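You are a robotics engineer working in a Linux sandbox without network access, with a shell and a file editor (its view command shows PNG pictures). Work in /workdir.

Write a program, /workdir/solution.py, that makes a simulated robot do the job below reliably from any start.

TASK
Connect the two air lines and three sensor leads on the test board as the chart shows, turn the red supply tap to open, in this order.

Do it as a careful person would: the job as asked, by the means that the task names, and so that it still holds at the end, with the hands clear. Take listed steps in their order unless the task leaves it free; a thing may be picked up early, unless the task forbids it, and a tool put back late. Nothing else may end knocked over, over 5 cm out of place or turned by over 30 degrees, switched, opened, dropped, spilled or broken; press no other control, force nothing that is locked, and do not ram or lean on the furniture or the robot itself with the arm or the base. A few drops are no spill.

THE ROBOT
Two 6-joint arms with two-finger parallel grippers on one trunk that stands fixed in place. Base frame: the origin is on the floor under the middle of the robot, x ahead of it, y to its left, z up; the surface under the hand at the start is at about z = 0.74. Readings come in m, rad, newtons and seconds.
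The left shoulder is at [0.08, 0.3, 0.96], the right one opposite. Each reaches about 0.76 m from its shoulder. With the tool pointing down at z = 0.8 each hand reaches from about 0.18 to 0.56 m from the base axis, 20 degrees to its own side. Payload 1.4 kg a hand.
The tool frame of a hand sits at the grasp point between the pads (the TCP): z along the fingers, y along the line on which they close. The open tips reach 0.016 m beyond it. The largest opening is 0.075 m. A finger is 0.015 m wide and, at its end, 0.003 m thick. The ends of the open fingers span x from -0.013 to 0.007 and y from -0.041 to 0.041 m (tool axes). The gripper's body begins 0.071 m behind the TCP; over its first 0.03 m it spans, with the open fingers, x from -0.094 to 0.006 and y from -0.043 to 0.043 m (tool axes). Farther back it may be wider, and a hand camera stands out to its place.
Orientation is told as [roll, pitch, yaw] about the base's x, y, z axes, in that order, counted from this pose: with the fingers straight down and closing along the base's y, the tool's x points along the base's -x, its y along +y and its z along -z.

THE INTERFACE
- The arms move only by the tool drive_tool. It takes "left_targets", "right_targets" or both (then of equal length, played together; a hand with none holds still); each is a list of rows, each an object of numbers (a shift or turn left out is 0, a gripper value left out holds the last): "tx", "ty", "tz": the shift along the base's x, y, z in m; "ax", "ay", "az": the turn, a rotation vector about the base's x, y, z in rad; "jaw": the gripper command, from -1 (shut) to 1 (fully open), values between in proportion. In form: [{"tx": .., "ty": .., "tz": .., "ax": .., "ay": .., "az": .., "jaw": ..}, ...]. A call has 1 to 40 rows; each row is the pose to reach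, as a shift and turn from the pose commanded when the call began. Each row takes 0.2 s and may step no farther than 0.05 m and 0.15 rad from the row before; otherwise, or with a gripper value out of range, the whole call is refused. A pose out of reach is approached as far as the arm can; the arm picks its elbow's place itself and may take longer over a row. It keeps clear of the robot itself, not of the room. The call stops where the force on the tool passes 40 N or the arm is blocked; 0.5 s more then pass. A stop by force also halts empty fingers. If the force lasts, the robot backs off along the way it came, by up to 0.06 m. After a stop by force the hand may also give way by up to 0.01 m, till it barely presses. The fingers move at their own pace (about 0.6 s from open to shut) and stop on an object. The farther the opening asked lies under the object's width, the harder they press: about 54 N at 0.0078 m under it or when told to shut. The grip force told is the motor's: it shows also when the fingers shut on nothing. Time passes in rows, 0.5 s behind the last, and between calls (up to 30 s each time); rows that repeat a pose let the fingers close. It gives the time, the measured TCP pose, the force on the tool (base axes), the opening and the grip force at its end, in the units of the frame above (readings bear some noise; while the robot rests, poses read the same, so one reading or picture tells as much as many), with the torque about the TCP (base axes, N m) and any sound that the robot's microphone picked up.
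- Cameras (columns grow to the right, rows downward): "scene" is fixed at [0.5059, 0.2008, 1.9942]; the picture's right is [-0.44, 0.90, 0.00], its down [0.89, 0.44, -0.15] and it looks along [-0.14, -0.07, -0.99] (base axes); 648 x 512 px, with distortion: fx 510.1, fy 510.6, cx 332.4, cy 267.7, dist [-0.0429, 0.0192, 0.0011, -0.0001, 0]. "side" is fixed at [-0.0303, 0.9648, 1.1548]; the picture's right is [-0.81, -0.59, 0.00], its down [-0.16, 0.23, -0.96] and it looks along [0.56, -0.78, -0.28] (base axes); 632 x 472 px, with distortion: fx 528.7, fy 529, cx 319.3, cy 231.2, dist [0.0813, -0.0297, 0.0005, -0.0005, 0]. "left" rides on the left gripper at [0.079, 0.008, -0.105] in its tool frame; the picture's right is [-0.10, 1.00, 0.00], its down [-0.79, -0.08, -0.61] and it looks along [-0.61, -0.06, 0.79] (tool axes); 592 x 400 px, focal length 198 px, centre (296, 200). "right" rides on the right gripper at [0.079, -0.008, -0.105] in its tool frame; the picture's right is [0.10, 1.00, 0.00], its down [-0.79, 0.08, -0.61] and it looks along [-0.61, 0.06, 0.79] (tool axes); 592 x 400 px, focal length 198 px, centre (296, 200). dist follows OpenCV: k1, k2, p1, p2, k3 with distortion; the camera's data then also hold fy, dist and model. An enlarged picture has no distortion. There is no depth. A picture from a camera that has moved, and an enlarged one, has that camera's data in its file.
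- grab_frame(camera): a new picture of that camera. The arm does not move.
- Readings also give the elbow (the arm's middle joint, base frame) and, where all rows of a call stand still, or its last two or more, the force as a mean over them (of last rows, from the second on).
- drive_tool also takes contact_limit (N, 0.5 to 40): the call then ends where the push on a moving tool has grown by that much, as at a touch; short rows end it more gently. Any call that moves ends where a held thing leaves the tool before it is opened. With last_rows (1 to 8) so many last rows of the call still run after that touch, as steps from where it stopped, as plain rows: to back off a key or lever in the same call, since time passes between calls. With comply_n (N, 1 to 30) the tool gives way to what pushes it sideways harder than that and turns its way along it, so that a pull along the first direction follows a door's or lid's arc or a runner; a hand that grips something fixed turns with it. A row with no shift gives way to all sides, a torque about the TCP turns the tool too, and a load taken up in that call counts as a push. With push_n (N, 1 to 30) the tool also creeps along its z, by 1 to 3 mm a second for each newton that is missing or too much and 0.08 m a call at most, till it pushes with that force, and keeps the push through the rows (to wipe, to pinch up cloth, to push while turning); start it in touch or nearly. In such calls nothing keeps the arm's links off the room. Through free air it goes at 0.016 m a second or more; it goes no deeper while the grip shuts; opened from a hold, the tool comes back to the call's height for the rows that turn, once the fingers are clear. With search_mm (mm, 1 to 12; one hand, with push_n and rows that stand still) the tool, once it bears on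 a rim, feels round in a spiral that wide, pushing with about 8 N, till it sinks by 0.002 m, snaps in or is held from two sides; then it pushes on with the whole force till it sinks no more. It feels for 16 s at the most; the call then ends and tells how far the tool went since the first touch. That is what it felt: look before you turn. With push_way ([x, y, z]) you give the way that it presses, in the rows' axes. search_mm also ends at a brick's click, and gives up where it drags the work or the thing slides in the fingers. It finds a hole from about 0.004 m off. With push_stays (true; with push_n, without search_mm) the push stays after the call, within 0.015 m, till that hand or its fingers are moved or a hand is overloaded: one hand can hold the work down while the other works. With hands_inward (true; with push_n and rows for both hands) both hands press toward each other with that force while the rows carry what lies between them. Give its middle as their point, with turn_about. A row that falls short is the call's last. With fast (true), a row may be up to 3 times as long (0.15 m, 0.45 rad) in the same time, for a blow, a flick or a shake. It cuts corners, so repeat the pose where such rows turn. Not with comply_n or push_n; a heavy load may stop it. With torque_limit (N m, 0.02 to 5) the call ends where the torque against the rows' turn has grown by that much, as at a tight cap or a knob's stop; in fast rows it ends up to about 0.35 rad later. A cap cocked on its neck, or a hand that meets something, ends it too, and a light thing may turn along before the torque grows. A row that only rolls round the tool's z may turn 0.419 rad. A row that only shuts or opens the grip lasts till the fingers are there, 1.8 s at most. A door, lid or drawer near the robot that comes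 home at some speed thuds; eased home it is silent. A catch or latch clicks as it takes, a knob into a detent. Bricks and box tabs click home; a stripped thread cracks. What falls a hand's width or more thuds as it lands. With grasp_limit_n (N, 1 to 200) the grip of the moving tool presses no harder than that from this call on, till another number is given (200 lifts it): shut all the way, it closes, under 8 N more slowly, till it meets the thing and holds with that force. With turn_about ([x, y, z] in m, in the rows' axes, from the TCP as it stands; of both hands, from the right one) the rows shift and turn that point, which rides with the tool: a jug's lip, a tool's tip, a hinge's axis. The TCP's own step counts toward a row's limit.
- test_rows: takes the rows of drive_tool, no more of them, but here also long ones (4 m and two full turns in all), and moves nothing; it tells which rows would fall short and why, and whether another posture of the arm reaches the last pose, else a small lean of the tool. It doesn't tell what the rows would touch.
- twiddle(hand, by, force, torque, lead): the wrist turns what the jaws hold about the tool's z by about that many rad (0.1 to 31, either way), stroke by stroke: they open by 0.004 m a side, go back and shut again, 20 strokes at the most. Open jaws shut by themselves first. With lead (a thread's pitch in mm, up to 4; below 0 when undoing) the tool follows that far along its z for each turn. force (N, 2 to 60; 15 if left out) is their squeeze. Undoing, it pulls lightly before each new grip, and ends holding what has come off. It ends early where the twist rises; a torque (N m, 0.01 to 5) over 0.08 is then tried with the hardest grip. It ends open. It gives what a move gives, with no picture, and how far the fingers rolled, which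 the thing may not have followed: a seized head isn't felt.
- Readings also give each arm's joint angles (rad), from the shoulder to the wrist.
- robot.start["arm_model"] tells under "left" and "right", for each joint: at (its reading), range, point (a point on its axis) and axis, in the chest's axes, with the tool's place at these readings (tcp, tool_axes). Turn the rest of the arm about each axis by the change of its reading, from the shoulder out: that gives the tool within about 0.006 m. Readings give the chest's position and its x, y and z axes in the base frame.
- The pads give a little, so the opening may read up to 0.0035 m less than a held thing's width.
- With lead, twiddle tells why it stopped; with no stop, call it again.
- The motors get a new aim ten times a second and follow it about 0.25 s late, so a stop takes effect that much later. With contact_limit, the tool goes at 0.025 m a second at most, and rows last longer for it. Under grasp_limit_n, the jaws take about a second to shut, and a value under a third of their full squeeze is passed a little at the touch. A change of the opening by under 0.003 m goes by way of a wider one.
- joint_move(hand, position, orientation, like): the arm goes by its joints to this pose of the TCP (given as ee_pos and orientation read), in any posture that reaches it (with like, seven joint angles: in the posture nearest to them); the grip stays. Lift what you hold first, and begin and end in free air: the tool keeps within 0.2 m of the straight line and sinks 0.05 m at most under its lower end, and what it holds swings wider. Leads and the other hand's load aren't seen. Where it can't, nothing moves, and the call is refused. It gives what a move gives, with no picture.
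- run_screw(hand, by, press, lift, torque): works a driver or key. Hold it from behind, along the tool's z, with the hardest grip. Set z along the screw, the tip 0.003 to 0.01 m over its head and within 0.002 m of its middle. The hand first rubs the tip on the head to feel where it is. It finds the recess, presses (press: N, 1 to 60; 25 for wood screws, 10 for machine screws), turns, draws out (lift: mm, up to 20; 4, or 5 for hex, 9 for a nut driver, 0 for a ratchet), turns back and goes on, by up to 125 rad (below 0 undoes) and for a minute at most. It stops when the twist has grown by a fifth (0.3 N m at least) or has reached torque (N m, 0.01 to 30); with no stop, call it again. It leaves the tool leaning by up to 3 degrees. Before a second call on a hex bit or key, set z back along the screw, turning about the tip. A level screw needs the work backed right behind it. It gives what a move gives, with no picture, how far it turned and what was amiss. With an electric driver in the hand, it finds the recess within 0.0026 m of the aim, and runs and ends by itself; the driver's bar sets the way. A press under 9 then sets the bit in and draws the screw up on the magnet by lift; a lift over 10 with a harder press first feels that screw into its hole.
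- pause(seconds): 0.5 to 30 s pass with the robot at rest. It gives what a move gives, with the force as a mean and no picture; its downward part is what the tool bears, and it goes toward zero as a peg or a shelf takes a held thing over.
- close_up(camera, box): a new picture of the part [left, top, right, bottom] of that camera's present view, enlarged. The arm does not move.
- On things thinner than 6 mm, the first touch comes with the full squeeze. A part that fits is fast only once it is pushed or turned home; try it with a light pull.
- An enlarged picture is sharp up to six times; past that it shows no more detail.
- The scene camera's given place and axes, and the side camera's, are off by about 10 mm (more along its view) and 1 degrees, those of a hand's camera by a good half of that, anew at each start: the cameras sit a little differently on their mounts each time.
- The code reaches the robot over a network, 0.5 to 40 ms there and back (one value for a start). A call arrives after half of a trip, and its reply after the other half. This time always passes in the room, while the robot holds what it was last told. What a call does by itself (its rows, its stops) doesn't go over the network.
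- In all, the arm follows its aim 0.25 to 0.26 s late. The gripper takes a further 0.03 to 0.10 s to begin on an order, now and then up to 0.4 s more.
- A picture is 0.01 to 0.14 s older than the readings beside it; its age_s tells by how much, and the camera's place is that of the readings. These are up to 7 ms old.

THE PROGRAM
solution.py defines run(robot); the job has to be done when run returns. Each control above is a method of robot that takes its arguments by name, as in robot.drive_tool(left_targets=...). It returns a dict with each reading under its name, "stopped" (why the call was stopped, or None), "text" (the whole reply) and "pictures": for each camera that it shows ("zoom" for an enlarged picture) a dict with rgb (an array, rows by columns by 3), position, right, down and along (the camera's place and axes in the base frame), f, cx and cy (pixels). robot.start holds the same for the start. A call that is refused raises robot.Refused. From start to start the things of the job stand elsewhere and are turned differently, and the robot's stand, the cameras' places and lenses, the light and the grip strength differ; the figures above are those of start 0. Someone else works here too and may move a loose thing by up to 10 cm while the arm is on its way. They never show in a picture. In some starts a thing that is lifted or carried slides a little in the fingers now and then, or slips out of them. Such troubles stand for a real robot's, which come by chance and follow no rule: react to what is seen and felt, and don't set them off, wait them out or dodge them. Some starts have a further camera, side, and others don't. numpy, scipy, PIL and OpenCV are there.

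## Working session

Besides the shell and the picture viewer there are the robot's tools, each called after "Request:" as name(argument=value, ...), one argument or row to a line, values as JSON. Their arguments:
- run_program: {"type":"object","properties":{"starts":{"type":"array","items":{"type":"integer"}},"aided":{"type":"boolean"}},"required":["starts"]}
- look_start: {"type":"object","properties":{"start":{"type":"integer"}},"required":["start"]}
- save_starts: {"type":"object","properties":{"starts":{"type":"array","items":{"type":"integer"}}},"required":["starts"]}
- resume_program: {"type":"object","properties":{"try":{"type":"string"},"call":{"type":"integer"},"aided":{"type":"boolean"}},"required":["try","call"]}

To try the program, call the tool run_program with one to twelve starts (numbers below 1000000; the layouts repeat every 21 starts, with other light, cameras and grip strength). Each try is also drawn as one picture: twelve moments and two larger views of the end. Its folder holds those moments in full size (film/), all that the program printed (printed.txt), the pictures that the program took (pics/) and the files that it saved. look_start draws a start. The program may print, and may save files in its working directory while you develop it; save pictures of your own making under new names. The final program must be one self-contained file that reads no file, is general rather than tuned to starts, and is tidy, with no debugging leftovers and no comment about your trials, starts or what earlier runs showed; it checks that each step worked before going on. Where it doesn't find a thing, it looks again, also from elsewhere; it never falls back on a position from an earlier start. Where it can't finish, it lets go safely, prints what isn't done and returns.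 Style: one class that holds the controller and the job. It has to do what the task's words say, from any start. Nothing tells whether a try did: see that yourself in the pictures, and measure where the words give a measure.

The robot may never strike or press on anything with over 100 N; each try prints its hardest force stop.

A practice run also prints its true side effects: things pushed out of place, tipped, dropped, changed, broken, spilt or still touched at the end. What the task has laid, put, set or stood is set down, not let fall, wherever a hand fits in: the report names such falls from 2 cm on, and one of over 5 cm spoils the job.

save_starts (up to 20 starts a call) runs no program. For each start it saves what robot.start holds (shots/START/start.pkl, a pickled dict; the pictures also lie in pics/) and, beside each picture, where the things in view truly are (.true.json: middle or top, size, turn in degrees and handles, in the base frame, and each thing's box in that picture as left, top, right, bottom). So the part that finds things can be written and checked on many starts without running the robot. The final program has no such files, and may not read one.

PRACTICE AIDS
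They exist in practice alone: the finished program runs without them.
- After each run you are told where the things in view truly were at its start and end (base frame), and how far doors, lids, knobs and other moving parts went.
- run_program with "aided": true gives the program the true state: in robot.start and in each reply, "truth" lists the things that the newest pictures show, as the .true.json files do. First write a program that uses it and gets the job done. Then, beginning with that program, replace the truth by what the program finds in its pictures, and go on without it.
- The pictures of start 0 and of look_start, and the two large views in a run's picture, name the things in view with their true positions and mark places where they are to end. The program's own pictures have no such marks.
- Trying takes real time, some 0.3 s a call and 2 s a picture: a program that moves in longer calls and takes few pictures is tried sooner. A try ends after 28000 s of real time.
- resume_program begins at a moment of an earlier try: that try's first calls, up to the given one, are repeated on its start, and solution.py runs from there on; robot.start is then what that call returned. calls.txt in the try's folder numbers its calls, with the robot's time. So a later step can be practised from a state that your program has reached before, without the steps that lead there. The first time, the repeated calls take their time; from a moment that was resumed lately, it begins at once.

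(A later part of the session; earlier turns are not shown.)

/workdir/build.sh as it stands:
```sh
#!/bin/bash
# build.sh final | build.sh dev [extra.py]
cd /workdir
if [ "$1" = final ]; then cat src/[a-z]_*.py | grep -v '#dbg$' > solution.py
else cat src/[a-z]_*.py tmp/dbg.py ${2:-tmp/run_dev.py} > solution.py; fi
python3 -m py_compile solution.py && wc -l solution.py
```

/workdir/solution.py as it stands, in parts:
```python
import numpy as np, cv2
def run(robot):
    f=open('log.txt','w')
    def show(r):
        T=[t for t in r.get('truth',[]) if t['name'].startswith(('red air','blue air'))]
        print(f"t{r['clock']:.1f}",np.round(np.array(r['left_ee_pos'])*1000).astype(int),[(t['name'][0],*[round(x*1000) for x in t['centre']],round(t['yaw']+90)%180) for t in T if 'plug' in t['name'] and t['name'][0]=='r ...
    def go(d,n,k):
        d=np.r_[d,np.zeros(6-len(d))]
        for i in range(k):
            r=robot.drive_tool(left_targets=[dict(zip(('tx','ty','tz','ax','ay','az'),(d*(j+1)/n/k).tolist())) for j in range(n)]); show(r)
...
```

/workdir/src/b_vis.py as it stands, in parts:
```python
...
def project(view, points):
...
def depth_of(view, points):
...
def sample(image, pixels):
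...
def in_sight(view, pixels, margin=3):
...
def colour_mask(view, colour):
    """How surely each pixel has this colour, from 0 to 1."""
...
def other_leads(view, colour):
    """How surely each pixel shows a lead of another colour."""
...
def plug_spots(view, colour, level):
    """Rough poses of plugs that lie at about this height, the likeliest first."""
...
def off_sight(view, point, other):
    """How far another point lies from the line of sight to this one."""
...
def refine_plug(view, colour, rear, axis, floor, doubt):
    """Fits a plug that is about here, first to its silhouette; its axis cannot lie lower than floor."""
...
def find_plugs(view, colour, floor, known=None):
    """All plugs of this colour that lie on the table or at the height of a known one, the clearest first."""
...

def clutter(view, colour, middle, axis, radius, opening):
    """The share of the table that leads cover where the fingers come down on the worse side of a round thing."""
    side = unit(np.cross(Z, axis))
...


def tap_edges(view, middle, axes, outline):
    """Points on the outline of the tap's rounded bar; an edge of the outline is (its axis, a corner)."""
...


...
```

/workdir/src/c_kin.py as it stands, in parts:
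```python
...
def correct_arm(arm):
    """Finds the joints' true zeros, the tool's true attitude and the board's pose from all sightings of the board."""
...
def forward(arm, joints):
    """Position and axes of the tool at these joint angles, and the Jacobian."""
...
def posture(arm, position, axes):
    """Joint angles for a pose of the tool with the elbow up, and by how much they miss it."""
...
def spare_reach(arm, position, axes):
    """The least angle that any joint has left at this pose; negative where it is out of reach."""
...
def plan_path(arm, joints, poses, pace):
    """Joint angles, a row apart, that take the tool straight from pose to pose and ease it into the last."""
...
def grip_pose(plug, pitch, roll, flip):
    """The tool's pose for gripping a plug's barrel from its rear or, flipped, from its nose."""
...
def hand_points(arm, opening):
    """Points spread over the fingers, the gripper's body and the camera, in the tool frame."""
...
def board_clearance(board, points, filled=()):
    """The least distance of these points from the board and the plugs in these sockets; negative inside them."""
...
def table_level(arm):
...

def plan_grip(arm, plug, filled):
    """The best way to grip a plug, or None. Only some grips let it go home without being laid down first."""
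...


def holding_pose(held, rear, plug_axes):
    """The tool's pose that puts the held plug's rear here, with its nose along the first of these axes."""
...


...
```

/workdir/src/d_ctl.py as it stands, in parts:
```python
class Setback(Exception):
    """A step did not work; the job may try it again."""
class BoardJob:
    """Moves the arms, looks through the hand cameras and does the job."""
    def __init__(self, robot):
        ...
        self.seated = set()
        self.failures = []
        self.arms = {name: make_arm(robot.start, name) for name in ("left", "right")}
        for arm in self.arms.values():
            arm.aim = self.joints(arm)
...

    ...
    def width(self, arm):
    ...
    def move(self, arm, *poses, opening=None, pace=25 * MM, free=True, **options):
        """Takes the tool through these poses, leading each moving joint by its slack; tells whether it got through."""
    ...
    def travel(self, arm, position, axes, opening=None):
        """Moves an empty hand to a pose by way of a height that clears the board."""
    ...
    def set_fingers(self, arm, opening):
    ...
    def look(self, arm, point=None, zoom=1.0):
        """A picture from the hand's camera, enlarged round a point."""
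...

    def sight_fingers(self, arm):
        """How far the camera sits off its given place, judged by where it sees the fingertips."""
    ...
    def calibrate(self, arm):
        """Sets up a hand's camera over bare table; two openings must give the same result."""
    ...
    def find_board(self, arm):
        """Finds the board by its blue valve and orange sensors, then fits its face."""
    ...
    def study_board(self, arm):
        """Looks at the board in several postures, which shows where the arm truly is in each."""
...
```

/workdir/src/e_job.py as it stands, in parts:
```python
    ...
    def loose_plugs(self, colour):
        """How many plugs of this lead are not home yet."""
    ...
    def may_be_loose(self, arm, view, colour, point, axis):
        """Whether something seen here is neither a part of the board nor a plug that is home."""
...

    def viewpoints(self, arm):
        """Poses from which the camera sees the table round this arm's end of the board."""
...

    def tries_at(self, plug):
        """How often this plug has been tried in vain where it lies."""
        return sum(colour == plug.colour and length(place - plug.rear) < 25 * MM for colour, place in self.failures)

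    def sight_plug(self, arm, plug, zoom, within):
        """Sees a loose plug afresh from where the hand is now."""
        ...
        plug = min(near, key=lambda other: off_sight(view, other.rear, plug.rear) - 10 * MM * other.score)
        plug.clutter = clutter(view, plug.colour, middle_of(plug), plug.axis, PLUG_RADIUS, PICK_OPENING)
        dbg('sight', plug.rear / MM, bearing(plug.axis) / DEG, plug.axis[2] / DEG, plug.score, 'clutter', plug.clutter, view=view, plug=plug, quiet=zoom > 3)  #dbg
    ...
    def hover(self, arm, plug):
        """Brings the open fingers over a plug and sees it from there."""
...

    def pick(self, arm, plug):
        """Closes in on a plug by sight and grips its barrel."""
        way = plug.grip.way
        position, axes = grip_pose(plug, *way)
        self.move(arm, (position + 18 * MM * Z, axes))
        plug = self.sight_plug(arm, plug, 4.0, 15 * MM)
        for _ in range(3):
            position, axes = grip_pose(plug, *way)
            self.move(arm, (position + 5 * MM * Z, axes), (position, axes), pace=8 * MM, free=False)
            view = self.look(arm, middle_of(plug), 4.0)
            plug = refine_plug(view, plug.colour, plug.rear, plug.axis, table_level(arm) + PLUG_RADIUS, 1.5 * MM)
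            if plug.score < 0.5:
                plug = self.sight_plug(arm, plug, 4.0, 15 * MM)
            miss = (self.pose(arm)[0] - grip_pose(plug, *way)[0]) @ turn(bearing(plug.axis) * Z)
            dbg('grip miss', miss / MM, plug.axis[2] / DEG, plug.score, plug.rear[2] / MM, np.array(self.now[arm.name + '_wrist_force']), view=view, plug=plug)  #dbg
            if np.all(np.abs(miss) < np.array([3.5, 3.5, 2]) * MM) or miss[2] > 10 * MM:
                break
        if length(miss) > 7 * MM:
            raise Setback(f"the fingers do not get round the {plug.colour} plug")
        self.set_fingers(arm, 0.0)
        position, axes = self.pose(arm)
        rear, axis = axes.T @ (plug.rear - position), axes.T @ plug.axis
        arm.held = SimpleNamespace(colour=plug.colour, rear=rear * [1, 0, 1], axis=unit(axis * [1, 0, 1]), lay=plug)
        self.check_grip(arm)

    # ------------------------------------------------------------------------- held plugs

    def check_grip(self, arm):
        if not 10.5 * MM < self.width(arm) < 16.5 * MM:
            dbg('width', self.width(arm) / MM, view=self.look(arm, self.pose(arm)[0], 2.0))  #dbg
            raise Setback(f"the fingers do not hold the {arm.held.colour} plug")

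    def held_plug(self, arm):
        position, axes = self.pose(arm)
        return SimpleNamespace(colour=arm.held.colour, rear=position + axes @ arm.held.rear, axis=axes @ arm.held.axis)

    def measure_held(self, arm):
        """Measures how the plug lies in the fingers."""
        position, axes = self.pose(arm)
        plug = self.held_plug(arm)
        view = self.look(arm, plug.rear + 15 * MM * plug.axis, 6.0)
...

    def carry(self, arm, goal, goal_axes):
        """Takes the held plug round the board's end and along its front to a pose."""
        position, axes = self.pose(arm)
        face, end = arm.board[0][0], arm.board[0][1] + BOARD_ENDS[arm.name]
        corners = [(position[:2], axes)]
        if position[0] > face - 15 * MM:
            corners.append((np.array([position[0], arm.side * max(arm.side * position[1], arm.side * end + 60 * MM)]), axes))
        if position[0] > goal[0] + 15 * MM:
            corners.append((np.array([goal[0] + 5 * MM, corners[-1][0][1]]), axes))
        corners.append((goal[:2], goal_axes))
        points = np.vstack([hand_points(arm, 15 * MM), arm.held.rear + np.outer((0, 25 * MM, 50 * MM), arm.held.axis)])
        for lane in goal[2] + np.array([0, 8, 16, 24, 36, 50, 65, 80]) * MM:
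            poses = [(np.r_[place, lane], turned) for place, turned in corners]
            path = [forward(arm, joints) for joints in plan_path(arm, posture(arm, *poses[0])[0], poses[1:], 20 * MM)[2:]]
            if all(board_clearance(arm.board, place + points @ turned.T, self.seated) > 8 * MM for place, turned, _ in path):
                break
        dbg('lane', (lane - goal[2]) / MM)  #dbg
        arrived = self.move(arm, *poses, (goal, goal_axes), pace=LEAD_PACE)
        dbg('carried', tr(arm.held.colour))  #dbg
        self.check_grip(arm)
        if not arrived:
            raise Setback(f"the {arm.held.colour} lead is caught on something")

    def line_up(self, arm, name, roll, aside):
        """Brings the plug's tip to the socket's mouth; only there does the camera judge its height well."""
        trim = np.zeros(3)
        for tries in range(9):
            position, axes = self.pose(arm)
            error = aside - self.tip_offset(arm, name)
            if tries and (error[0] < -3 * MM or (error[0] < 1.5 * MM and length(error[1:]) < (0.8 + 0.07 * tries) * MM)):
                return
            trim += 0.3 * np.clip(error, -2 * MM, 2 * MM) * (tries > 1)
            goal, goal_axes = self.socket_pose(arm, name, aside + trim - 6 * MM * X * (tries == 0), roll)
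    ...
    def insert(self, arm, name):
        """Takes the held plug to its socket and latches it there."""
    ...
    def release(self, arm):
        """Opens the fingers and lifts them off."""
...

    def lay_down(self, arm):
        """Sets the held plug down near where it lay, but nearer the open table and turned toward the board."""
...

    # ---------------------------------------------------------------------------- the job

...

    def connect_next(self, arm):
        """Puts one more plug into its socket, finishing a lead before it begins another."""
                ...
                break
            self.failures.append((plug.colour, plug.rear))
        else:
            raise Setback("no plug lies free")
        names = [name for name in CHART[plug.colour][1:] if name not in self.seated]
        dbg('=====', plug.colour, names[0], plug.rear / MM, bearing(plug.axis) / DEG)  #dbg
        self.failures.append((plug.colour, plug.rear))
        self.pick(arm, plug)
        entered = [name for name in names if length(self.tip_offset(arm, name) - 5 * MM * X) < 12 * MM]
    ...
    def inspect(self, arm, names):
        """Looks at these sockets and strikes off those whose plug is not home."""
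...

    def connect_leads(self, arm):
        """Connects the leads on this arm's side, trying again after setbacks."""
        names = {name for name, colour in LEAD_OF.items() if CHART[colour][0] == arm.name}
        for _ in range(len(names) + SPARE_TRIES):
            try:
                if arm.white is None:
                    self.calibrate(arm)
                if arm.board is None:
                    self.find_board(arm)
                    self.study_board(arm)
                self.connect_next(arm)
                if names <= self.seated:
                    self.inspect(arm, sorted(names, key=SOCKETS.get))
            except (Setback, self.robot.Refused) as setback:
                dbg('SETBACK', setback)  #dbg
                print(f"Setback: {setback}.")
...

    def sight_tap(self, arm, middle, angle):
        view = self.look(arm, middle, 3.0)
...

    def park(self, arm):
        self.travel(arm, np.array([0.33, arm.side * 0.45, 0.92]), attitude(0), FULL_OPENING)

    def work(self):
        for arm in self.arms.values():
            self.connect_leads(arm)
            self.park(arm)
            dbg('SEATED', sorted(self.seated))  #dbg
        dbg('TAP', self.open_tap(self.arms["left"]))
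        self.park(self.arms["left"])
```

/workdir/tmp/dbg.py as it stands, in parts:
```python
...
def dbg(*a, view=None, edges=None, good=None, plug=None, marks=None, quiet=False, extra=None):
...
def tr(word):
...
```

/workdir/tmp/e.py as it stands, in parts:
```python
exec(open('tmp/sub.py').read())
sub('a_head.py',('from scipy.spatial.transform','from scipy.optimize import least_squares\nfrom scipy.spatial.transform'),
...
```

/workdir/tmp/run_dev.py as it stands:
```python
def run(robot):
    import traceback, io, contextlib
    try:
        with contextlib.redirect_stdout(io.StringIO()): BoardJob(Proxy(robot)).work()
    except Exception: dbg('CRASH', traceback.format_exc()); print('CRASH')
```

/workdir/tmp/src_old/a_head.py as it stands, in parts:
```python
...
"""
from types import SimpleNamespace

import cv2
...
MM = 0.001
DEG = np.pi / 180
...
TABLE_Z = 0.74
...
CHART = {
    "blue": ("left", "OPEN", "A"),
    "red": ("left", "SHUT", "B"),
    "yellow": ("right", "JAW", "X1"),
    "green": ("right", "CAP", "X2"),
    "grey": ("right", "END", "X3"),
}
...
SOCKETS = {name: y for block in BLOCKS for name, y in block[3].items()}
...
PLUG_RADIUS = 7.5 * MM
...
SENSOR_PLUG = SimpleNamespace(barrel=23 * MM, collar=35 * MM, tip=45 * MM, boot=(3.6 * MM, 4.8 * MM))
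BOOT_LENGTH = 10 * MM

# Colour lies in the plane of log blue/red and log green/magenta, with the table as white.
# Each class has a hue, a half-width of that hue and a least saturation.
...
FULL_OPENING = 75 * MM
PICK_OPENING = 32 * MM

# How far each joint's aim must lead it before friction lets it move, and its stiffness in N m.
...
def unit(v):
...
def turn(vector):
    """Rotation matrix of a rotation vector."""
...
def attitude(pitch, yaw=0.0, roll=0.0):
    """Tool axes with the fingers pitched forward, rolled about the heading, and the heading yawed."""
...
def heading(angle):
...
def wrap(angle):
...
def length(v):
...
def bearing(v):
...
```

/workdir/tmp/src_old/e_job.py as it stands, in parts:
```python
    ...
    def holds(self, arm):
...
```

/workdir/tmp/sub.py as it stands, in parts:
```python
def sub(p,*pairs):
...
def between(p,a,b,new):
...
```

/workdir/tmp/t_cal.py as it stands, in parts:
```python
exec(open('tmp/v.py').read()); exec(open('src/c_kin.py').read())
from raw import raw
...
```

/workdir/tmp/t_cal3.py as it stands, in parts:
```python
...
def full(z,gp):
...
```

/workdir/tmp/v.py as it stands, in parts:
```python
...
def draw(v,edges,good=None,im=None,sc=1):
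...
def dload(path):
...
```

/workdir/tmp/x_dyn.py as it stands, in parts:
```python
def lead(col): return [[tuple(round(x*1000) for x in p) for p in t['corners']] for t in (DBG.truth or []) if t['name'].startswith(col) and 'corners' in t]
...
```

```bash
cd /workdir; cat runs/021_start1/log.txt; echo; cat runs/022_start1/log.txt; python3 - <<'E'
import sys; sys.path.insert(0,'tmp'); from raw import raw
import glob,re
for d in sorted(glob.glob('runs/01[67]_start*')):
    pass
E
python3 tmp/t_free.py runs/016_start17 yellow 166 181 | cut -c1-200; python3 tmp/t_free.py runs/017_start0 grey 266 345 | awk '{k=$0; sub(/^[^(]*/,"",k); if(k!=p)print; p=k}' | cut -c1-170
```

```text
t57.0 [476 493 752] [('r', 490, 544, 748, 21), ('r', 490, 507, 748, 27)] [[(307, 479, 745), (325, 429, 753)]]
t58.6 [468 489 772] [('r', 477, 534, 748, 21), ('r', 481, 503, 766, 27)] [[(296, 464, 746), (319, 418, 759)]]
t61.1 [467 488 772] [('r', 479, 505, 748, 11), ('r', 480, 502, 766, 27)] [[(293, 457, 747), (319, 413, 761)]]
t62.2 [457 484 777] [('r', 472, 510, 748, 15), ('r', 470, 497, 771, 27)] [[(289, 449, 746), (313, 404, 763)]]
t63.3 [443 480 777] [('r', 444, 529, 748, 29), ('r', 458, 491, 771, 28)] [[(275, 435, 745), (304, 393, 761)]]
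t64.5 [430 479 779] [('r', 400, 560, 748, 42), ('r', 444, 491, 773, 28)] [[(260, 424, 745), (295, 385, 760)]]
t65.6 [413 475 778] [('r', 214, 512, 555, 103), ('r', 427, 488, 772, 28)] [[(224, 415, 725), (402, 475, 773)]]
t66.7 [399 475 778] [('r', 150, 514, 574, 127), ('r', 413, 487, 772, 28)] [[(209, 405, 715), (388, 475, 774)]]
t67.8 [386 474 779] [('r', 206, 468, 530, 120), ('r', 400, 487, 774, 28)] [[(210, 461, 557), (213, 390, 708)]]
t68.9 [372 472 781] [('r', 248, 408, 507, 122), ('r', 386, 485, 775, 28)] [[(215, 374, 690), (226, 371, 726)]]

t57.0 [476 493 752] [('r', 490, 544, 748, 21), ('r', 490, 507, 748, 27)] [[(307, 479, 745), (325, 429, 753)]]
t58.6 [468 489 772] [('r', 477, 534, 748, 21), ('r', 481, 503, 766, 27)] [[(296, 464, 746), (319, 418, 759)]]
t59.9 [455 476 775] [('r', 460, 524, 748, 22), ('r', 468, 489, 769, 27)] [[(283, 444, 746), (309, 399, 762)]]
t61.2 [442 460 776] [('r', 378, 574, 748, 53), ('r', 456, 472, 771, 27)] [[(261, 424, 745), (298, 380, 761)]]
t62.5 [426 445 778] [('r', 260, 454, 549, 88), ('r', 439, 457, 771, 27)] [[(259, 447, 576), (232, 393, 733)]]
t63.9 [413 432 780] [('r', 249, 472, 546, 97), ('r', 427, 444, 774, 27)] [[(225, 386, 720), (402, 432, 775)]]
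t65.2 [399 417 780] [('r', 286, 302, 525, 92), ('r', 413, 429, 775, 27)] [[(223, 347, 703), (281, 312, 551)]]
t66.5 [385 403 780] [('r', 240, 402, 520, 115), ('r', 399, 415, 775, 27)] [[(213, 336, 687), (225, 322, 727)]]
t67.8 [372 390 781] [('r', 238, 343, 506, 123), ('r', 386, 401, 776, 27)] [[(210, 302, 687), (220, 298, 723)]]
168 t219.4 14 [ 362 -246  794] [(376, -239, 747, 28), (397, -275, 747, 25)] [[(210, -328, 742), (223, -367, 746)]]
170 t221.3 5 [ 363 -243  775] [(376, -239, 747, 28), (397, -275, 747, 25)] [[(210, -328, 742), (223, -367, 746)]]
172 t223.6 7 [ 360 -245  758] [(376, -239, 747, 28), (397, -275, 747, 25)] [[(210, -328, 742), (223, -367, 746)]]
174 t225.4 4 [ 361 -245  758] [(376, -239, 748, 28), (397, -275, 747, 25)] [[(210, -328, 742), (223, -367, 746)]]
175 t234.2 40 [ 373 -184  802] [(388, -183, 792, 12), (382, -170, 748, 36)] [[(214, -223, 741), (216, -264, 739)]]
176 t238.5 19 [ 379 -146  802] [(396, -148, 792, 1), (367, -95, 748, 47)] [[(210, -182, 737), (223, -212, 740)]]
178 t240.3 6 [ 401 -144  793] [(416, -143, 784, 1), (362, -73, 748, 57)] [[(224, -181, 739), (243, -206, 743)]]
181 t241.9 4 [ 407 -147  792] [(422, -146, 783, 1), (355, -55, 748, 64)] [[(233, -185, 741), (256, -206, 744)]]
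267 t393.5 5 [ 613 -346  777] [(542, -421, 748, -3), (541, -476, 748, -2)] [[(359, -416, 742), (348, -463, 742)]]
273 t399.8 4 [ 614 -347  758] [(542, -422, 748, -3), (541, -476, 748, -2)] [[(360, -416, 742), (348, -463, 742)]]
274 t408.8 40 [ 538 -347  817] [(533, -432, 748, 11), (541, -479, 748, 6)] [[(349, -459, 748), (349, -502, 743)]]
275 t417.3 40 [ 423 -345  821] [(530, -433, 748, 14), (541, -479, 748, 10)] [[(349, -475, 750), (351, -518, 744)]]
276 t425.8 40 [ 389 -208  820] [(477, -354, 748, 41), (543, -487, 748, 11)] [[(339, -475, 742), (357, -524, 742)]]
277 t434.3 40 [385 -24 820] [(392, -206, 748, 79), (542, -482, 748, -21)] [[(339, -376, 742), (379, -440, 742)]]
278 t440.4 28 [385  75 805] [(370, -121, 748, 91), (531, -461, 748, -46)] [[(371, -146, 748), (513, -442, 748)]]
280 t442.4 7 [405  77 797] [(367, -118, 748, 95), (530, -459, 748, -47)] [[(369, -144, 748), (512, -440, 748)]]
283 t443.9 4 [413  75 796] [(367, -117, 748, 96), (530, -459, 748, -47)] [[(369, -143, 748), (512, -440, 748)]]
285 t444.9 2 [413  75 795] [(375, -115, 748, 97), (529, -458, 748, -47)] [[(378, -140, 748), (512, -439, 748)]]
287 t446.3 4 [422  74 795] [(411, -126, 748, 84), (529, -458, 748, -47)] [[(408, -151, 748), (512, -439, 748)]]
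289 t447.7 4 [431  72 795] [(411, -126, 748, 84), (529, -458, 748, -47)] [[(408, -151, 748), (511, -439, 748)]]
304 t468.4 4 [ 446 -230  758] [(411, -126, 748, 84), (529, -458, 748, -47)] [[(408, -151, 748), (512, -439, 748)]]
305 t477.2 40 [ 387 -220  814] [(345, -130, 761, 104), (533, -444, 748, -43)] [[(346, -151, 775), (514, -427, 748)]]
306 t485.7 40 [384 -39 809] [(290, -36, 754, 132), (492, -367, 748, -48)] [[(302, -57, 763), (475, -348, 748)]]
307 t486.6 2 [384 -39 808] [(288, -35, 753, 131), (492, -366, 748, -49)] [[(300, -56, 761), (475, -347, 748)]]
309 t488.4 6 [402 -38 797] [(292, -29, 752, 131), (490, -357, 748, -48)] [[(307, -49, 759), (473, -338, 748)]]
312 t489.9 4 [409 -40 796] [(295, -29, 753, 131), (490, -357, 748, -49)] [[(310, -49, 759), (473, -338, 748)]]
314 t491.3 4 [418 -41 796] [(295, -29, 753, 130), (490, -357, 748, -49)] [[(310, -49, 759), (473, -338, 748)]]
342 t534.9 4 [ 481 -349  757] [(295, -29, 753, 130), (490, -357, 748, -48)] [[(310, -49, 759), (473, -338, 748)]]
343 t543.6 40 [ 393 -337  812] [(295, -29, 753, 130), (401, -348, 802, -47)] [[(310, -49, 759), (384, -329, 802)]]
344 t552.1 40 [ 386 -139  810] [(295, -29, 753, 130), (399, -146, 800, -21)] [[(227, -164, 739), (243, -202, 747)]]
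345 t560.2 38 [384  22 805] [(261, 7, 749, 105), (398, 20, 793, -1)] [[(267, -18, 750), (323, -145, 745)]]
```

```bash
cd /workdir; cp -r src tmp/src_017; cat > tmp/e1.py <<'E'
exec(open('tmp/sub.py').read())
sub('src/a_head.py',
('SPARE_TRIES = 8\n','FRONT_LIMIT = 0.255\nSPARE_TRIES = 14\n'),
('"yellow": ("right", "X1", "JAW"),\n    "green": ("right", "X2", "CAP"),\n    "grey": ("right", "X3", "END"),','"yellow": ("right", "JAW", "X1"),\n    "green": ("right", "CAP", "X2"),\n    "grey": ("right", "END", "X3"),'),
('BOOT_LENGTH = 10 * MM\n','BOOT_LENGTH = 10 * MM\nLEAD_LENGTH, LEAD_RADIUS, LEAD_STEP = 420 * MM, 3 * MM, 5 * MM\n'),
('PICK_OPENING = 32 * MM\n','PICK_OPENING, PINCH_OPENING = 32 * MM, 20 * MM\n'),
('from types import SimpleNamespace\n','from itertools import product\nfrom types import SimpleNamespace\n'))
between('src/b_vis.py','def clutter(','def tap_edges(','''def clutter(view, thing, radius, opening):
    """The share of the table that leads cover where the fingers come down, left and right of a round thing."""
    side = unit(np.cross(Z, thing.axis))
    spots = np.array([[middle_of(thing) + along * thing.axis + sign * aside * side + (2.5 * MM - radius) * Z
                       for along in np.arange(-10, 11, 2.5) * MM for aside in np.linspace(radius + 3 * MM, opening / 2 + 4 * MM, 5)]
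                      for sign in (1, -1)])
    return sample(np.maximum(colour_mask(view, thing.colour), other_leads(view, thing.colour)), project(view, spots)).mean(1)


# ------------------------------------------------------------------------------------- leads

def trace_lead(view, colour, start, angle, levels):
    """Points, a step apart and at these heights, that follow a lead from near a start for as far as it shows."""
    own = cv2.GaussianBlur(colour_mask(view, colour), (0, 0), 1.2 * MM * view.f / depth_of(view, start))
    worth = np.maximum(2.2 * own - 1, 0.9 * other_leads(view, colour) - 1)
    asides, angles = (grid.ravel() for grid in np.meshgrid(np.arange(-8, 9, 2) * MM, angle + np.arange(-2, 3) * 10 * DEG))
    paths = (start + np.outer(asides, heading(angle + 90 * DEG)))[:, None]
    scores, best, best_score = -np.abs(asides) / (8 * MM), paths[0], 0
    for level in levels:
        parents, bends = (grid.ravel() for grid in np.meshgrid(np.arange(len(paths)), np.arange(-2, 3)))
        angles = angles[parents] + bends * 10 * DEG
        ends = paths[parents, -1] + LEAD_STEP * np.stack([np.cos(angles), np.sin(angles), 0 * angles], 1)
        ends[:, 2] = level
        pixels = project(view, ends)
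        scores = scores[parents] - 0.07 * bends ** 2 + np.where(in_sight(view, pixels), sample(worth, pixels), -0.4).ravel()
        order = np.argsort(-scores)
        cells = np.round(np.c_[ends[order, :2] / (1.5 * MM), angles[order] / (10 * DEG)])
        kept = order[np.sort(np.unique(cells, axis=0, return_index=True)[1])[:300]]
        paths, angles, scores = np.concatenate([paths[parents[kept]], ends[kept, None]], 1), angles[kept], scores[kept]
        if scores[0] > best_score:
            best, best_score = paths[0], scores[0]
        elif scores[0] < best_score - 7:
            break
    return best


def centre_lead(view, part):
    """Moves a short stretch onto the lead that shows next to it; its score tells how well it then lies on it."""
    shifts, angles = (grid.ravel() for grid in np.meshgrid(np.arange(-12, 13) * MM, bearing(part.axis) + np.arange(-6, 7) * 5 * DEG))
    axes = np.array([heading(angle) for angle in angles])
    middles = middle_of(part) + np.outer(shifts, unit(np.cross(Z, part.axis)))
    own = cv2.GaussianBlur(colour_mask(view, part.colour), (0, 0), 1.2 * MM * view.f / depth_of(view, part.rear))
    scores = sample(own, project(view, middles[:, None] + axes[:, None] * np.arange(-12, 13, 3)[:, None] * MM)).mean(1)
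    best = np.argmax(scores - 0.01 * np.abs(shifts) / MM)
    part.rear, part.axis, part.score = middles[best] - 11 * MM * axes[best], axes[best], scores[best]


def covered(view, colour, other):
    """The area over which another lead breaks the line of this one, and so lies on top of it."""
    per_mm = view.f * MM / (view.eye[2] - TABLE_Z)
    own = (colour_mask(view, colour) > 0.4).astype(np.uint8)
    joined = cv2.morphologyEx(own, cv2.MORPH_CLOSE, cv2.getStructuringElement(cv2.MORPH_ELLIPSE, (2 * int(12 * per_mm) + 1,) * 2))
    return np.sum((joined > own) & (colour_mask(view, other) > 0.6)) / per_mm ** 2


# --------------------------------------------------------------------------------------- tap

''')
between('src/c_kin.py','def plan_grip(','def holding_pose(','''def plan_grip(arm, thing, filled, opening=PICK_OPENING):
    """The best way to grip a plug or a stretch of lead, or None. Only some grips let a plug go home directly."""
    best = None
    hand = hand_points(arm, opening)
    for flip, pitch, roll in product((False, True), np.array([28, 24, 32, 36, 40, 14, 0, -14]) * DEG, np.array([0, 8, -8, 16, -16]) * DEG):
        direct = not flip and pitch > 20 * DEG
        if opening == PICK_OPENING:
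            cost = abs(pitch - 28 * DEG) / DEG + 0.6 * abs(roll) / DEG + 40 * (not direct) + 40 * flip
        else:
            cost = 0.4 * abs(pitch - 10 * DEG) / DEG + 2 * abs(roll) / DEG + 5 * flip
        if best and cost > best.cost:
            continue
        position, axes = grip_pose(thing, pitch, roll, flip)
        points = position + hand @ axes.T
        clear = min(board_clearance(arm.board, np.vstack([points, points + 25 * MM * Z]), filled),
                    points[-8:, 2].min() - table_level(arm) - 5 * MM)
        if clear < 0:
            continue
        spare = min(spare_reach(arm, position + lift * Z, axes) for lift in (0, 30 * MM))
        cost += max(8 * MM - clear, 0) / MM * 4 + max(0.15 - spare, 0) * 60
        if spare > 0.01 and (best is None or cost < best.cost):
            best = SimpleNamespace(cost=cost, way=(pitch, roll, flip), direct=direct)
    return best


''')
sub('src/d_ctl.py',('        self.failures = []\n','        self.failures = []\n        self.views = []\n'),
('    def sight_fingers(self, arm):','''    def look_down(self, arm, point):
        """A wide picture of the table round a point, from as nearly above it as the arm reaches."""
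        poses = []
        for pitch in np.array([0, 12, -12, 24, -24, 36]) * DEG:
            axes = attitude(pitch)
            sight = attitude(pitch + 11 * DEG)[:, 2]
            position = np.r_[point[:2], TABLE_Z] + 0.27 * sight / sight[2] - axes @ arm.camera.eye
            poses.append((np.r_[position[:2], max(position[2], 0.895)], axes))
        self.travel(arm, *max(poses, key=lambda pose: min(spare_reach(arm, *pose), 0.15)), 0.0)
        return self.look(arm, np.r_[point[:2], TABLE_Z], 1.4)

    def sight_fingers(self, arm):'''))
f='src/e_job.py'
between(f,'    def viewpoints(','    def tries_at(','''    def beside_board(self, arm, ahead, out):
        """The place of a plug on the table, counted from the front corner at this arm's end of the board."""
        return np.array([arm.board[0][0] + ahead, arm.board[0][1] + BOARD_ENDS[arm.name] + arm.side * out, table_level(arm) + PLUG_RADIUS])

    def sight_loose(self, arm, wide, colour, plugs):
        """Adds the loose plugs of this colour that show in a wide picture to the list, after a closer look."""
        floor = table_level(arm) + PLUG_RADIUS
        done = [middle_of(plug) for plug in plugs if plug.colour == colour]
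        looks = 0
        for rear, axis in plug_spots(wide, colour, floor):
            spot = rear + 11 * MM * axis
            if looks == 3 or sum(plug.colour == colour for plug in plugs) >= self.loose_plugs(colour):
                break
            if any(off_sight(wide, spot, other) < 22 * MM for other in done) or not self.may_be_loose(arm, wide, colour, spot, axis):
                continue
            view = self.look(arm, spot, 4.5)
            done, looks = done + [spot], looks + 1
            for plug in find_plugs(view, colour, floor):
                known = any(other.colour == colour and off_sight(view, middle_of(plug), middle_of(other)) < 11 * MM for other in plugs)
                dbg('found', colour, plug.rear / MM, bearing(plug.axis) / DEG, plug.score, 'known' * known, 'not loose' * (not self.may_be_loose(arm, view, colour, middle_of(plug), plug.axis)), view=view, plug=plug, quiet=known)  #dbg
                if plug.score > 0.62 and not known and self.may_be_loose(arm, view, colour, middle_of(plug), plug.axis):
                    plug.grip = plan_grip(arm, plug, self.seated)
                    plug.clutter = clutter(view, plug, PLUG_RADIUS, PICK_OPENING)
                    plugs.append(plug)
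                    done.append(middle_of(plug))

    def survey(self, arm, colours):
        """Looks over the table for the loose plugs of these colours, the best one to take first."""
        correct_arm(arm)
        plugs, self.views = [], []
        for ahead, out in ((-65, 90), (120, 110), (-110, -110), (30, 220), (150, -40), (-160, 130), (-120, -300)):
            self.views.append(self.look_down(arm, self.beside_board(arm, ahead * MM, out * MM)))
            dbg('wide', view=self.views[-1], quiet=True)  #dbg
            for colour in colours:
                self.sight_loose(arm, self.views[-1], colour, plugs)
            if len(plugs) >= sum(map(self.loose_plugs, colours)):
                break
        areas = np.array([[sum(covered(view, colour, other) for view in self.views) for other in colours] for colour in colours])
        under = dict(zip(colours, np.sum((areas - areas.T) / (areas + areas.T + 20), 1)))
        for plug in plugs:
            mates = [other for other in plugs if other.colour == plug.colour and other is not plug]
            outer = any(arm.side * (plug.rear[1] - mate.rear[1]) > 0 for mate in mates)
            plug.cost = ((plug.grip.cost if plug.grip else 200) + 300 * arm.side * plug.rear[1] + 200 * plug.rear[0] + 40 * under[plug.colour]
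                         + 40 * (outer or not mates) + 25 * np.sum(plug.clutter > 0.1) ** 2 + 40 * (1 - plug.score) + 30 * self.tries_at(plug))
        dbg('plans', len(self.views), areas, [(p.colour, p.cost, p.clutter, p.grip and (p.grip.cost, np.array(p.grip.way) / DEG)) for p in plugs], 'truth', [tr(c) for c in colours])  #dbg
        return sorted(plugs, key=lambda plug: plug.cost)

''')
sub(f,("plug.clutter = clutter(view, plug.colour, middle_of(plug), plug.axis, PLUG_RADIUS, PICK_OPENING)","plug.clutter = clutter(view, plug, PLUG_RADIUS, PICK_OPENING)"),
('''    def tries_at(self, plug):
        """How often this plug has been tried in vain where it lies."""
        return sum(colour == plug.colour and length(place - plug.rear) < 25 * MM for colour, place in self.failures)''',
'''    def tries_at(self, thing):
        """How often this plug or stretch of lead has been tried in vain where it lies."""
        return sum(colour == thing.colour and length(place - thing.rear) < 20 * MM for colour, place in self.failures)'''))
between(f,'    def pick(self','    def held_plug(','''    def pick(self, arm, plug):
        """Closes in on a plug by sight and grips its barrel; a finger keeps close to it where something lies beside it."""
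        way = plug.grip.way
        left, right = np.where(plug.clutter > 0.1, 2 * MM, PICK_OPENING / 2 - PLUG_RADIUS)

        def pose(height):
            position, axes = grip_pose(plug, *way)
            return position + (left - right) / 2 * unit(np.cross(Z, plug.axis)) + height * Z, axes

        for _ in range(3):
            self.move(arm, pose(18 * MM), opening=2 * PLUG_RADIUS + left + right)
            plug = self.sight_plug(arm, plug, 4.0, 15 * MM)
            if abs((self.pose(arm)[0] - pose(0)[0]) @ np.cross(Z, plug.axis)) < min(left, right):
                break
        for _ in range(3):
            self.move(arm, pose(5 * MM), pose(0), pace=8 * MM, free=False)
            view = self.look(arm, middle_of(plug), 4.0)
            plug = refine_plug(view, plug.colour, plug.rear, plug.axis, table_level(arm) + PLUG_RADIUS, 1.5 * MM)
            if plug.score < 0.5:
                plug = self.sight_plug(arm, plug, 4.0, 15 * MM)
            miss = (self.pose(arm)[0] - pose(0)[0]) @ turn(bearing(plug.axis) * Z)
            dbg('grip miss', miss / MM, plug.axis[2] / DEG, plug.score, plug.rear[2] / MM, np.array(self.now[arm.name + '_wrist_force']), view=view, plug=plug)  #dbg
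            if np.all(np.abs(miss) < np.array([3.5, 4.5, 2.5]) * MM) or miss[2] > 10 * MM:
                break
        if length(miss * (1, 0.6, 1)) > 7 * MM:
            raise Setback(f"the fingers do not get round the {plug.colour} plug")
        self.take_hold(arm, plug, (10.5 * MM, 16.5 * MM), LEAD_LENGTH)
        arm.held.rear, arm.held.axis = arm.held.rear * (1, 0, 1), unit(arm.held.axis * (1, 0, 1))

    # ------------------------------------------------------------------------ loose leads

    def follow(self, arm, colour, start, angle, levels):
        """Stretches of a lead that lie free, each with its distance from the start, found by following the lead."""
        parts, first = [], 0
        for _ in range(4):
            view = self.look_down(arm, start + 60 * MM * heading(angle))
            path = trace_lead(view, colour, start, angle, levels[first:])
            dbg('trace', colour, first, len(path), path[-1] / MM, view=view, marks=path[::2])  #dbg
            for k in range(2, len(path) - 2):
                axis = heading(bearing(path[k + 2] - path[k - 2]))
                part = SimpleNamespace(colour=colour, rear=path[k] - 11 * MM * axis, axis=axis, along=(first + k) * LEAD_STEP)
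                centre_lead(view, part)
                part.clutter = clutter(view, part, LEAD_RADIUS + 1.5 * MM, PINCH_OPENING).max()
                if path[k, 0] > FRONT_LIMIT and part.score > 0.5:
                    parts.append(part)
            if len(path) < 6 or path[-1, 0] < FRONT_LIMIT or first + len(path) >= len(levels):
                break
            onward = path[-1] + np.outer(np.arange(1, 7), path[-1] - path[-2])
            if in_sight(view, project(view, onward)).all():
                break
            start, angle, first = path[-3], bearing(path[-1] - path[-4]), first + len(path) - 3
        return parts

    def choose_stretch(self, arm, colour, plug):
        """The stretch of a lead nearest its loose plug that can be gripped; an unseen plug is sought from the other end."""
        level = table_level(arm) + LEAD_RADIUS
        if plug:
            parts = self.follow(arm, colour, plug.rear - BOOT_LENGTH * plug.axis, bearing(-plug.axis), np.full(32, level))
            for part in parts:
                part.rear, part.axis, part.rest = part.rear + 22 * MM * part.axis, -part.axis, part.along + BOOT_LENGTH
        else:
            seat = self.seat(arm, next(name for name in CHART[colour][1:] if name in self.seated))
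            droop = np.cos(np.minimum(np.arange(0, LEAD_LENGTH, LEAD_STEP) / 0.17, 1) * np.pi / 2) ** 2
            parts = self.follow(arm, colour, seat.rear - BOOT_LENGTH * seat.axis, bearing(-seat.axis), level + droop * (seat.rear[2] - level))
            for part in parts:
                part.rest = LEAD_LENGTH - BOOT_LENGTH - part.along
        best = None
        for part in sorted(parts, key=lambda part: part.rest):
            part.cost = 0.5 * abs(part.rest - 25 * MM) / MM + 300 * part.clutter + 40 * (1 - part.score) + 25 * self.tries_at(part)
            if best is None or part.cost < best.cost:
                part.grip = plan_grip(arm, part, self.seated, PINCH_OPENING)
                if part.grip and (best is None or part.cost + part.grip.cost < best.cost):
                    part.cost, best = part.cost + part.grip.cost, part
        if best is None:
            raise Setback(f"the {colour} lead lies free nowhere near its plug")
        return best

    def tug(self, arm, colour, plug):
        """Draws a plug that the fingers cannot get at into the open by its lead."""
        part = self.choose_stretch(arm, colour, plug)
        dbg('===== TUG', colour, middle_of(part) / MM, bearing(part.axis) / DEG, 'rest', part.rest / MM, 'clutter', part.clutter, np.array(part.grip.way) / DEG, tr(colour))  #dbg
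        self.failures.append((colour, part.rear))
        for height in (45 * MM, 14 * MM):
            position, axes = grip_pose(part, *part.grip.way)
            self.travel(arm, position + height * Z, axes, PINCH_OPENING)
            view = self.look(arm, middle_of(part), 2.5)
            centre_lead(view, part)
            dbg('stretch', middle_of(part) / MM, bearing(part.axis) / DEG, part.score, view=view, marks=[part.rear, middle_of(part)])  #dbg
            if part.score < 0.45:
                raise Setback(f"the {colour} lead is not where it was")
        position, axes = grip_pose(part, *part.grip.way)
        self.move(arm, (position + 5 * MM * Z, axes), (position - 4 * MM * Z, axes), pace=8 * MM, free=False)
        dbg('pinch', (self.pose(arm)[0] - position) / MM, np.array(self.now[arm.name + '_wrist_force']), view=self.look(arm, middle_of(part), 2.5))  #dbg
        ahead = middle_of(part) + part.rest * (part.rest < 0.13) * part.axis + (PLUG_RADIUS - LEAD_RADIUS) * Z
        self.take_hold(arm, plug or SimpleNamespace(colour=colour, rear=ahead, axis=part.axis), (1.5 * MM, 10.5 * MM), LEAD_LENGTH - part.rest)
        self.lay_down(arm)
        self.release(arm)
        dbg('tugged', tr(colour))  #dbg

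    # ------------------------------------------------------------------------- held plugs

    def take_hold(self, arm, plug, widths, tether):
        """Shuts the fingers on a plug or its lead, which leaves this much of the lead behind them."""
        self.set_fingers(arm, 0.0)
        position, axes = self.pose(arm)
        arm.held = SimpleNamespace(colour=plug.colour, rear=axes.T @ (plug.rear - position), axis=axes.T @ plug.axis,
                                   widths=widths, tether=tether, taken=position)
        dbg('hold', self.width(arm) / MM, quiet=widths[0] > 0.01)  #dbg
        self.check_grip(arm)

    def check_grip(self, arm):
        if not arm.held.widths[0] < self.width(arm) < arm.held.widths[1]:
            dbg('width', self.width(arm) / MM, view=self.look(arm, self.pose(arm)[0], 2.0))  #dbg
            raise Setback(f"the fingers do not hold the {arm.held.colour} lead")

''')
between(f,'    def carry(self','    def line_up(','''    def carry(self, arm, goal, goal_axes):
        """Takes the held plug round the board's end and along its front to a pose.

        It goes backward close to the table, whose friction keeps the lead's other plug from rolling away.
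        """
        position, axes = self.pose(arm)
        corner = self.beside_board(arm, -15 * MM, 60 * MM)
        plug = arm.held.rear + np.outer((0, 25 * MM, 50 * MM), arm.held.axis)
        points = np.vstack([hand_points(arm, 15 * MM), plug])
        low = [position + 7 * MM * Z]
        if position[0] > corner[0]:
            low.append(np.array([position[0], arm.side * max(arm.side * position[1], arm.side * corner[1]), low[0][2]]))
        if position[0] > goal[0] + 15 * MM:
            low.append(np.r_[goal[0] + 5 * MM, low[-1][1:]])
        above = np.vstack([plug @ axes.T + height * Z for height in np.arange(0, 50, 12) * MM])
        while board_clearance(arm.board, low[-1] + above, self.seated) < 3 * MM and low[-1][0] > 0.22:
            low.append(low[-1] - 10 * MM * X)
        share = min(50 * MM / length((goal - low[-1])[:2]), 0.5)
        for lane, rise in product(goal[2] + np.array([0, 8, 16, 24, 36, 50, 65, 80]) * MM, (share, 0)):
            poses = [(np.r_[low[-1][:2] + rise * (goal - low[-1])[:2], lane], axes), (np.r_[goal[:2], lane], goal_axes)]
            path = [forward(arm, joints) for joints in plan_path(arm, posture(arm, low[-1], axes)[0], poses, 10 * MM)]
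            clear = [board_clearance(arm.board, place + points @ turned.T, self.seated) for place, turned, _ in path]
            if np.all(clear >= np.minimum(clear[0] - 2 * MM + 2 * MM * np.arange(len(clear)), 8 * MM)):
                break
        dbg('lane', (lane - goal[2]) / MM, len(low), rise)  #dbg
        arrived = self.move(arm, *[(place, axes) for place in low], *poses, (goal, goal_axes), pace=LEAD_PACE)
        dbg('carried', tr(arm.held.colour))  #dbg
        self.check_grip(arm)
        if not arrived:
            raise Setback(f"the {arm.held.colour} lead is caught on something")

''')
between(f,'    def lay_down(self','    # ---------------------------------------------------------------------------- the job','''    def resting_pose(self, arm):
        """The tool's pose that puts the held plug on open table, turned toward the board, as far as its lead allows."""
        plug, places = self.held_plug(arm), []
        seats = [self.seat(arm, name) for name in CHART[plug.colour][1:] if name in self.seated]
        for ahead, out in product((-70, -100, -130), range(-330, 151, 30)):
            spot = SimpleNamespace(colour=plug.colour, rear=self.beside_board(arm, ahead * MM, out * MM), axis=X)
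            crowd = max([clutter(view, spot, 0, 50 * MM).mean() for view in self.views], default=0)
            cost = 0.25 * abs(out - 60) + 0.2 * abs(ahead + 80) + 400 * crowd + 100 * length(spot.rear - plug.rear) + 40 * self.tries_at(spot)
            places += [(cost + (0.5 * abs(angle) + 0.2 * abs(wrap(angle - bearing(plug.axis)))) / DEG, angle, spot.rear)
                       for angle in np.arange(-165, 181, 15) * DEG]
        points = np.vstack([hand_points(arm, PICK_OPENING), arm.held.rear + np.outer((0, 25 * MM, 55 * MM), arm.held.axis)])
        for _, angle, rear in sorted(places, key=lambda place: place[0]):
            position, axes = holding_pose(arm.held, rear, turn(angle * Z))
            needs = [length(position - 40 * MM * heading(angle) - seat.rear + 40 * MM * seat.axis) + 85 * MM for seat in seats]
            if (position[0] > FRONT_LIMIT + 20 * MM and max(needs, default=0) < arm.held.tether and spare_reach(arm, position, axes) > 0.02
                    and all(board_clearance(arm.board, position + lift * Z + points @ axes.T, self.seated) > 10 * MM for lift in (0, 35 * MM))):
                dbg('rest', rear / MM, angle / DEG)  #dbg
                return position, axes
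        raise Setback(f"there is no room for the {plug.colour} plug")

    def lay_down(self, arm):
        """Sets the held plug down where it can be gripped well."""
        position, axes = self.resting_pose(arm)
        self.carry(arm, position + 25 * MM * Z, axes)
        self.move(arm, (position - 2 * MM * Z, axes), pace=6 * MM, free=False)

    def let_go(self, arm):
        """Leaves the hand empty and off the work, setting down what it still holds."""
        if arm.held and self.width(arm) > arm.held.widths[0] and length(self.pose(arm)[0] - arm.held.taken) > 10 * MM:
            try:
                self.lay_down(arm)
            except Setback:
                position, axes = self.pose(arm)
                self.move(arm, (np.r_[position[:2], arm.held.taken[2]], axes), free=False, contact_limit=8)
        self.release(arm)

''')
between(f,'    def connect_next(self','        names = [name for name in CHART[plug','''    def next_colours(self, arm):
        """The leads to go on with: one that is begun, unless it has failed far more often than the others."""
        fails = {colour: sum(failure[0] == colour for failure in self.failures) // 5
                 for colour in CHART if CHART[colour][0] == arm.name and self.loose_plugs(colour)}
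        colours = [colour for colour in fails if fails[colour] == min(fails.values())]
        return [colour for colour in colours if self.loose_plugs(colour) == 1][:1] or colours

    def connect_next(self, arm):
        """Puts one more plug into its socket, or else brings one into the open."""
        colours = self.next_colours(arm)
        plugs = self.survey(arm, colours)
        if not plugs:
            self.failures += [(colour, np.zeros(3)) for colour in colours]
            if self.loose_plugs(colours[0]) == 2:
                raise Setback(f"no {colours[0]} plug is to be seen")
            return self.tug(arm, colours[0], None)
        plug, tries = plugs[0], self.tries_at(plugs[0])
        self.failures.append((plug.colour, plug.rear))
        if plug.grip:
            plug = self.hover(arm, plug)
        if not plug.grip or tries % 3 == (0 if min(plug.clutter) > 0.1 else 2):
            return self.tug(arm, plug.colour, plug)
''')
sub(f,("        self.failures.append((plug.colour, plug.rear))\n        self.pick(arm, plug)","        self.pick(arm, plug)"),
("dbg('=====', plug.colour, names[0], plug.rear / MM, bearing(plug.axis) / DEG)","dbg('=====', plug.colour, names[0], plug.rear / MM, bearing(plug.axis) / DEG, plug.clutter)"))
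between(f,'    def connect_leads(self','    def sight_tap(','''    def connect_leads(self, arm):
        """Takes one step toward having the leads on this arm's side connected; tells whether they are seen to be."""
        names = {name for name, colour in LEAD_OF.items() if CHART[colour][0] == arm.name}
        if arm.white is None:
            self.calibrate(arm)
        if arm.board is None:
            self.find_board(arm)
            self.study_board(arm)
        if not names <= self.seated:
            self.connect_next(arm)
            return False
        self.inspect(arm, sorted(names, key=SOCKETS.get))
        return names <= self.seated

''')
s=open(f).read(); s=s[:s.index('    def park(self')]+'''    def park(self, arm):
        self.travel(arm, np.array([0.33, arm.side * 0.45, 0.92]), attitude(0), FULL_OPENING)
        return True

    def persist(self, arm, step, tries):
        """Repeats a step till it tells of success, leaving the hand empty after each setback."""
        for _ in range(tries):
            try:
                if step(arm):
                    return True
            except (Setback, self.robot.Refused) as setback:
                dbg('SETBACK', setback)  #dbg
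                print(f"Setback: {setback}.")
                self.let_go(arm)
        return False

    def work(self):
        """Air lines, sensor leads, then the tap, which stays shut unless every plug is home."""
        left, right = self.arms["left"], self.arms["right"]
        for arm, plugs in ((left, 4), (right, 6)):
            self.persist(arm, self.connect_leads, plugs + SPARE_TRIES)
            self.persist(arm, self.park, 2)
            dbg('SEATED', sorted(self.seated))  #dbg
        opened = self.seated == set(SOCKETS) and self.persist(left, self.connect_leads, 4) and self.persist(left, self.open_tap, 3)
        self.persist(left, self.park, 2)
        dbg('TAP', opened)  #dbg
        for name in sorted(set(SOCKETS) - self.seated):
            print(f"Not done: the {LEAD_OF[name]} plug is not in socket {name}.")
        print("Done: all leads are connected and the tap is open." if opened else "Not done: the supply tap is not open.")
'''
open(f,'w').write(s)
open('src/f_run.py','w').write('''

def run(robot):
    BoardJob(robot).work()
''')
E
cat tmp/sub.py; python3 tmp/e1.py && ./build.sh dev; python3 -m pyflakes solution.py 2>&1 | head
```

```text
def sub(p,*pairs):
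    p='/workdir/src/'+p; s=open(p).read()
    for a,b in pairs:
        assert s.count(a)==1,(p,a,s.count(a))
        s=s.replace(a,b)
    open(p,'w').write(s)
def between(p,a,b,new):
    p='/workdir/src/'+p; s=open(p).read()
    assert s.count(a)==1,(p,a,s.count(a))
    i=s.index(a); j=s.index(b,i+1) if b else len(s)
    open(p,'w').write(s[:i]+new+s[j:])
python3.13: No module named pyflakesTraceback (most recent call last):
  File "/workdir/tmp/e1.py", line 2, in <module>
    sub('src/a_head.py',
    ~~~^^^^^^^^^^^^^^^^^
    ('SPARE_TRIES = 8\n','FRONT_LIMIT = 0.255\nSPARE_TRIES = 14\n'),
    ^^^^^^^^^^^^^^^^^^^^^^^^^^^^^^^^^^^^^^^^^^^^^^^^^^^^^^^^^^^^^^^^
    ...<2 lines>...
    ('PICK_OPENING = 32 * MM\n','PICK_OPENING, PINCH_OPENING = 32 * MM, 20 * MM\n'),
    ^^^^^^^^^^^^^^^^^^^^^^^^^^^^^^^^^^^^^^^^^^^^^^^^^^^^^^^^^^^^^^^^^^^^^^^^^^^^^^^^
    ('from types import SimpleNamespace\n','from itertools import product\nfrom types import SimpleNamespace\n'))
    ^^^^^^^^^^^^^^^^^^^^^^^^^^^^^^^^^^^^^^^^^^^^^^^^^^^^^^^^^^^^^^^^^^^^^^^^^^^^^^^^^^^^^^^^^^^^^^^^^^^^^^^^^^^^^
  File "<string>", line 2, in sub
FileNotFoundError: [Errno 2] No such file or directory: '/workdir/src/src/a_head.py'
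```

```bash
cd /workdir; diff -rq src tmp/src_017 && echo untouched; ls -l tmp/e1.py; sed -i "s#sub('src/#sub('#; s#between('src/#between('#; s#^f='src/e_job.py'#f='e_job.py'#; s#^s=open(f).read()#s=open('src/'+f).read()#; s#^open(f,'w')#open('src/'+f,'w')#" tmp/e1.py; python3 tmp/e1.py && ./build.sh dev; grep -n '\.lay\b\|viewpoints\|clutter(' solution.py | cut -c1-170
```

```text
untouched
-rw-r--r-- 1 agent agent 26988 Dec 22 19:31 tmp/e1.py
1648 solution.py
564:def clutter(view, thing, radius, opening):
1100:                    plug.clutter = clutter(view, plug, PLUG_RADIUS, PICK_OPENING)
1139:        plug.clutter = clutter(view, plug, PLUG_RADIUS, PICK_OPENING)
1193:                part.clutter = clutter(view, part, LEAD_RADIUS + 1.5 * MM, PINCH_OPENING).max()
1419:            crowd = max([clutter(view, spot, 0, 50 * MM).mean() for view in self.views], default=0)
```

```bash
cd /workdir; cat > tmp/t_trace.py <<'E'
import time
exec(open('/workdir/tmp/v.py').read())
ims=[]
def go(path,col,start,ang,seat):
    d=dload(path); v=d['v']; level=0.743
    n=84; droop=np.cos(np.minimum(np.arange(0,LEAD_LENGTH,LEAD_STEP)/0.17,1)*np.pi/2)**2
    t=time.time(); p=trace_lead(v,col,np.array(start)*MM,ang*DEG,level+droop*0.039*seat); print(path,len(p),p[-1]/MM,round(time.time()-t,2), {(a,b):round(covered(v,a,b)) for a in CHART for b in CHART if a!=b and covered(v,a,b)>3})
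    im=draw(v,None,sc=1)
    for q in project(v,p): cv2.circle(im,tuple(np.round(q).astype(int)),1,(0,255,255),-1)
    ims.append(im[...,::-1])
R='runs/017_start'
go(R+'0/d058_wide.pkl','red',(412,189,782),180,1)
go(R+'1/d031_wide.pkl','red',(410,139,782),180,1)
go(R+'4/d120_wide.pkl','yellow',(430,-190,743),132,0)
go(R+'0/d091_wide.pkl','grey',(515,-430,743),180,0)
go(R+'0/d177_wide.pkl','grey',(408,24,782),180,1)
go(R+'1/d010_wide.pkl','red',(472,494,743),207,0)
go(R+'4/d097_wide.pkl','green',(500,-310,743),171,0)
go(R+'0/d096_wide.pkl','green',(602,-364,743),211,0)
go(R+'1/d028_wide.pkl','blue',(375,305,743),250,0)
cv2.imwrite('tmp/m.png',np.vstack([np.hstack(ims[i:i+3]) for i in range(0,9,3)]))
E
python3 tmp/t_trace.py
```

```text
Traceback (most recent call last):
  File "/workdir/tmp/t_trace.py", line 12, in <module>
    go(R+'0/d058_wide.pkl','red',(412,189,782),180,1)
    ~~^^^^^^^^^^^^^^^^^^^^^^^^^^^^^^^^^^^^^^^^^^^^^^^
  File "/workdir/tmp/t_trace.py", line 5, in go
    d=dload(path); v=d['v']; level=0.743
  File "<string>", line 17, in dload
FileNotFoundError: [Errno 2] No such file or directory: 'runs/017_start0/d058_wide.pkl'
```

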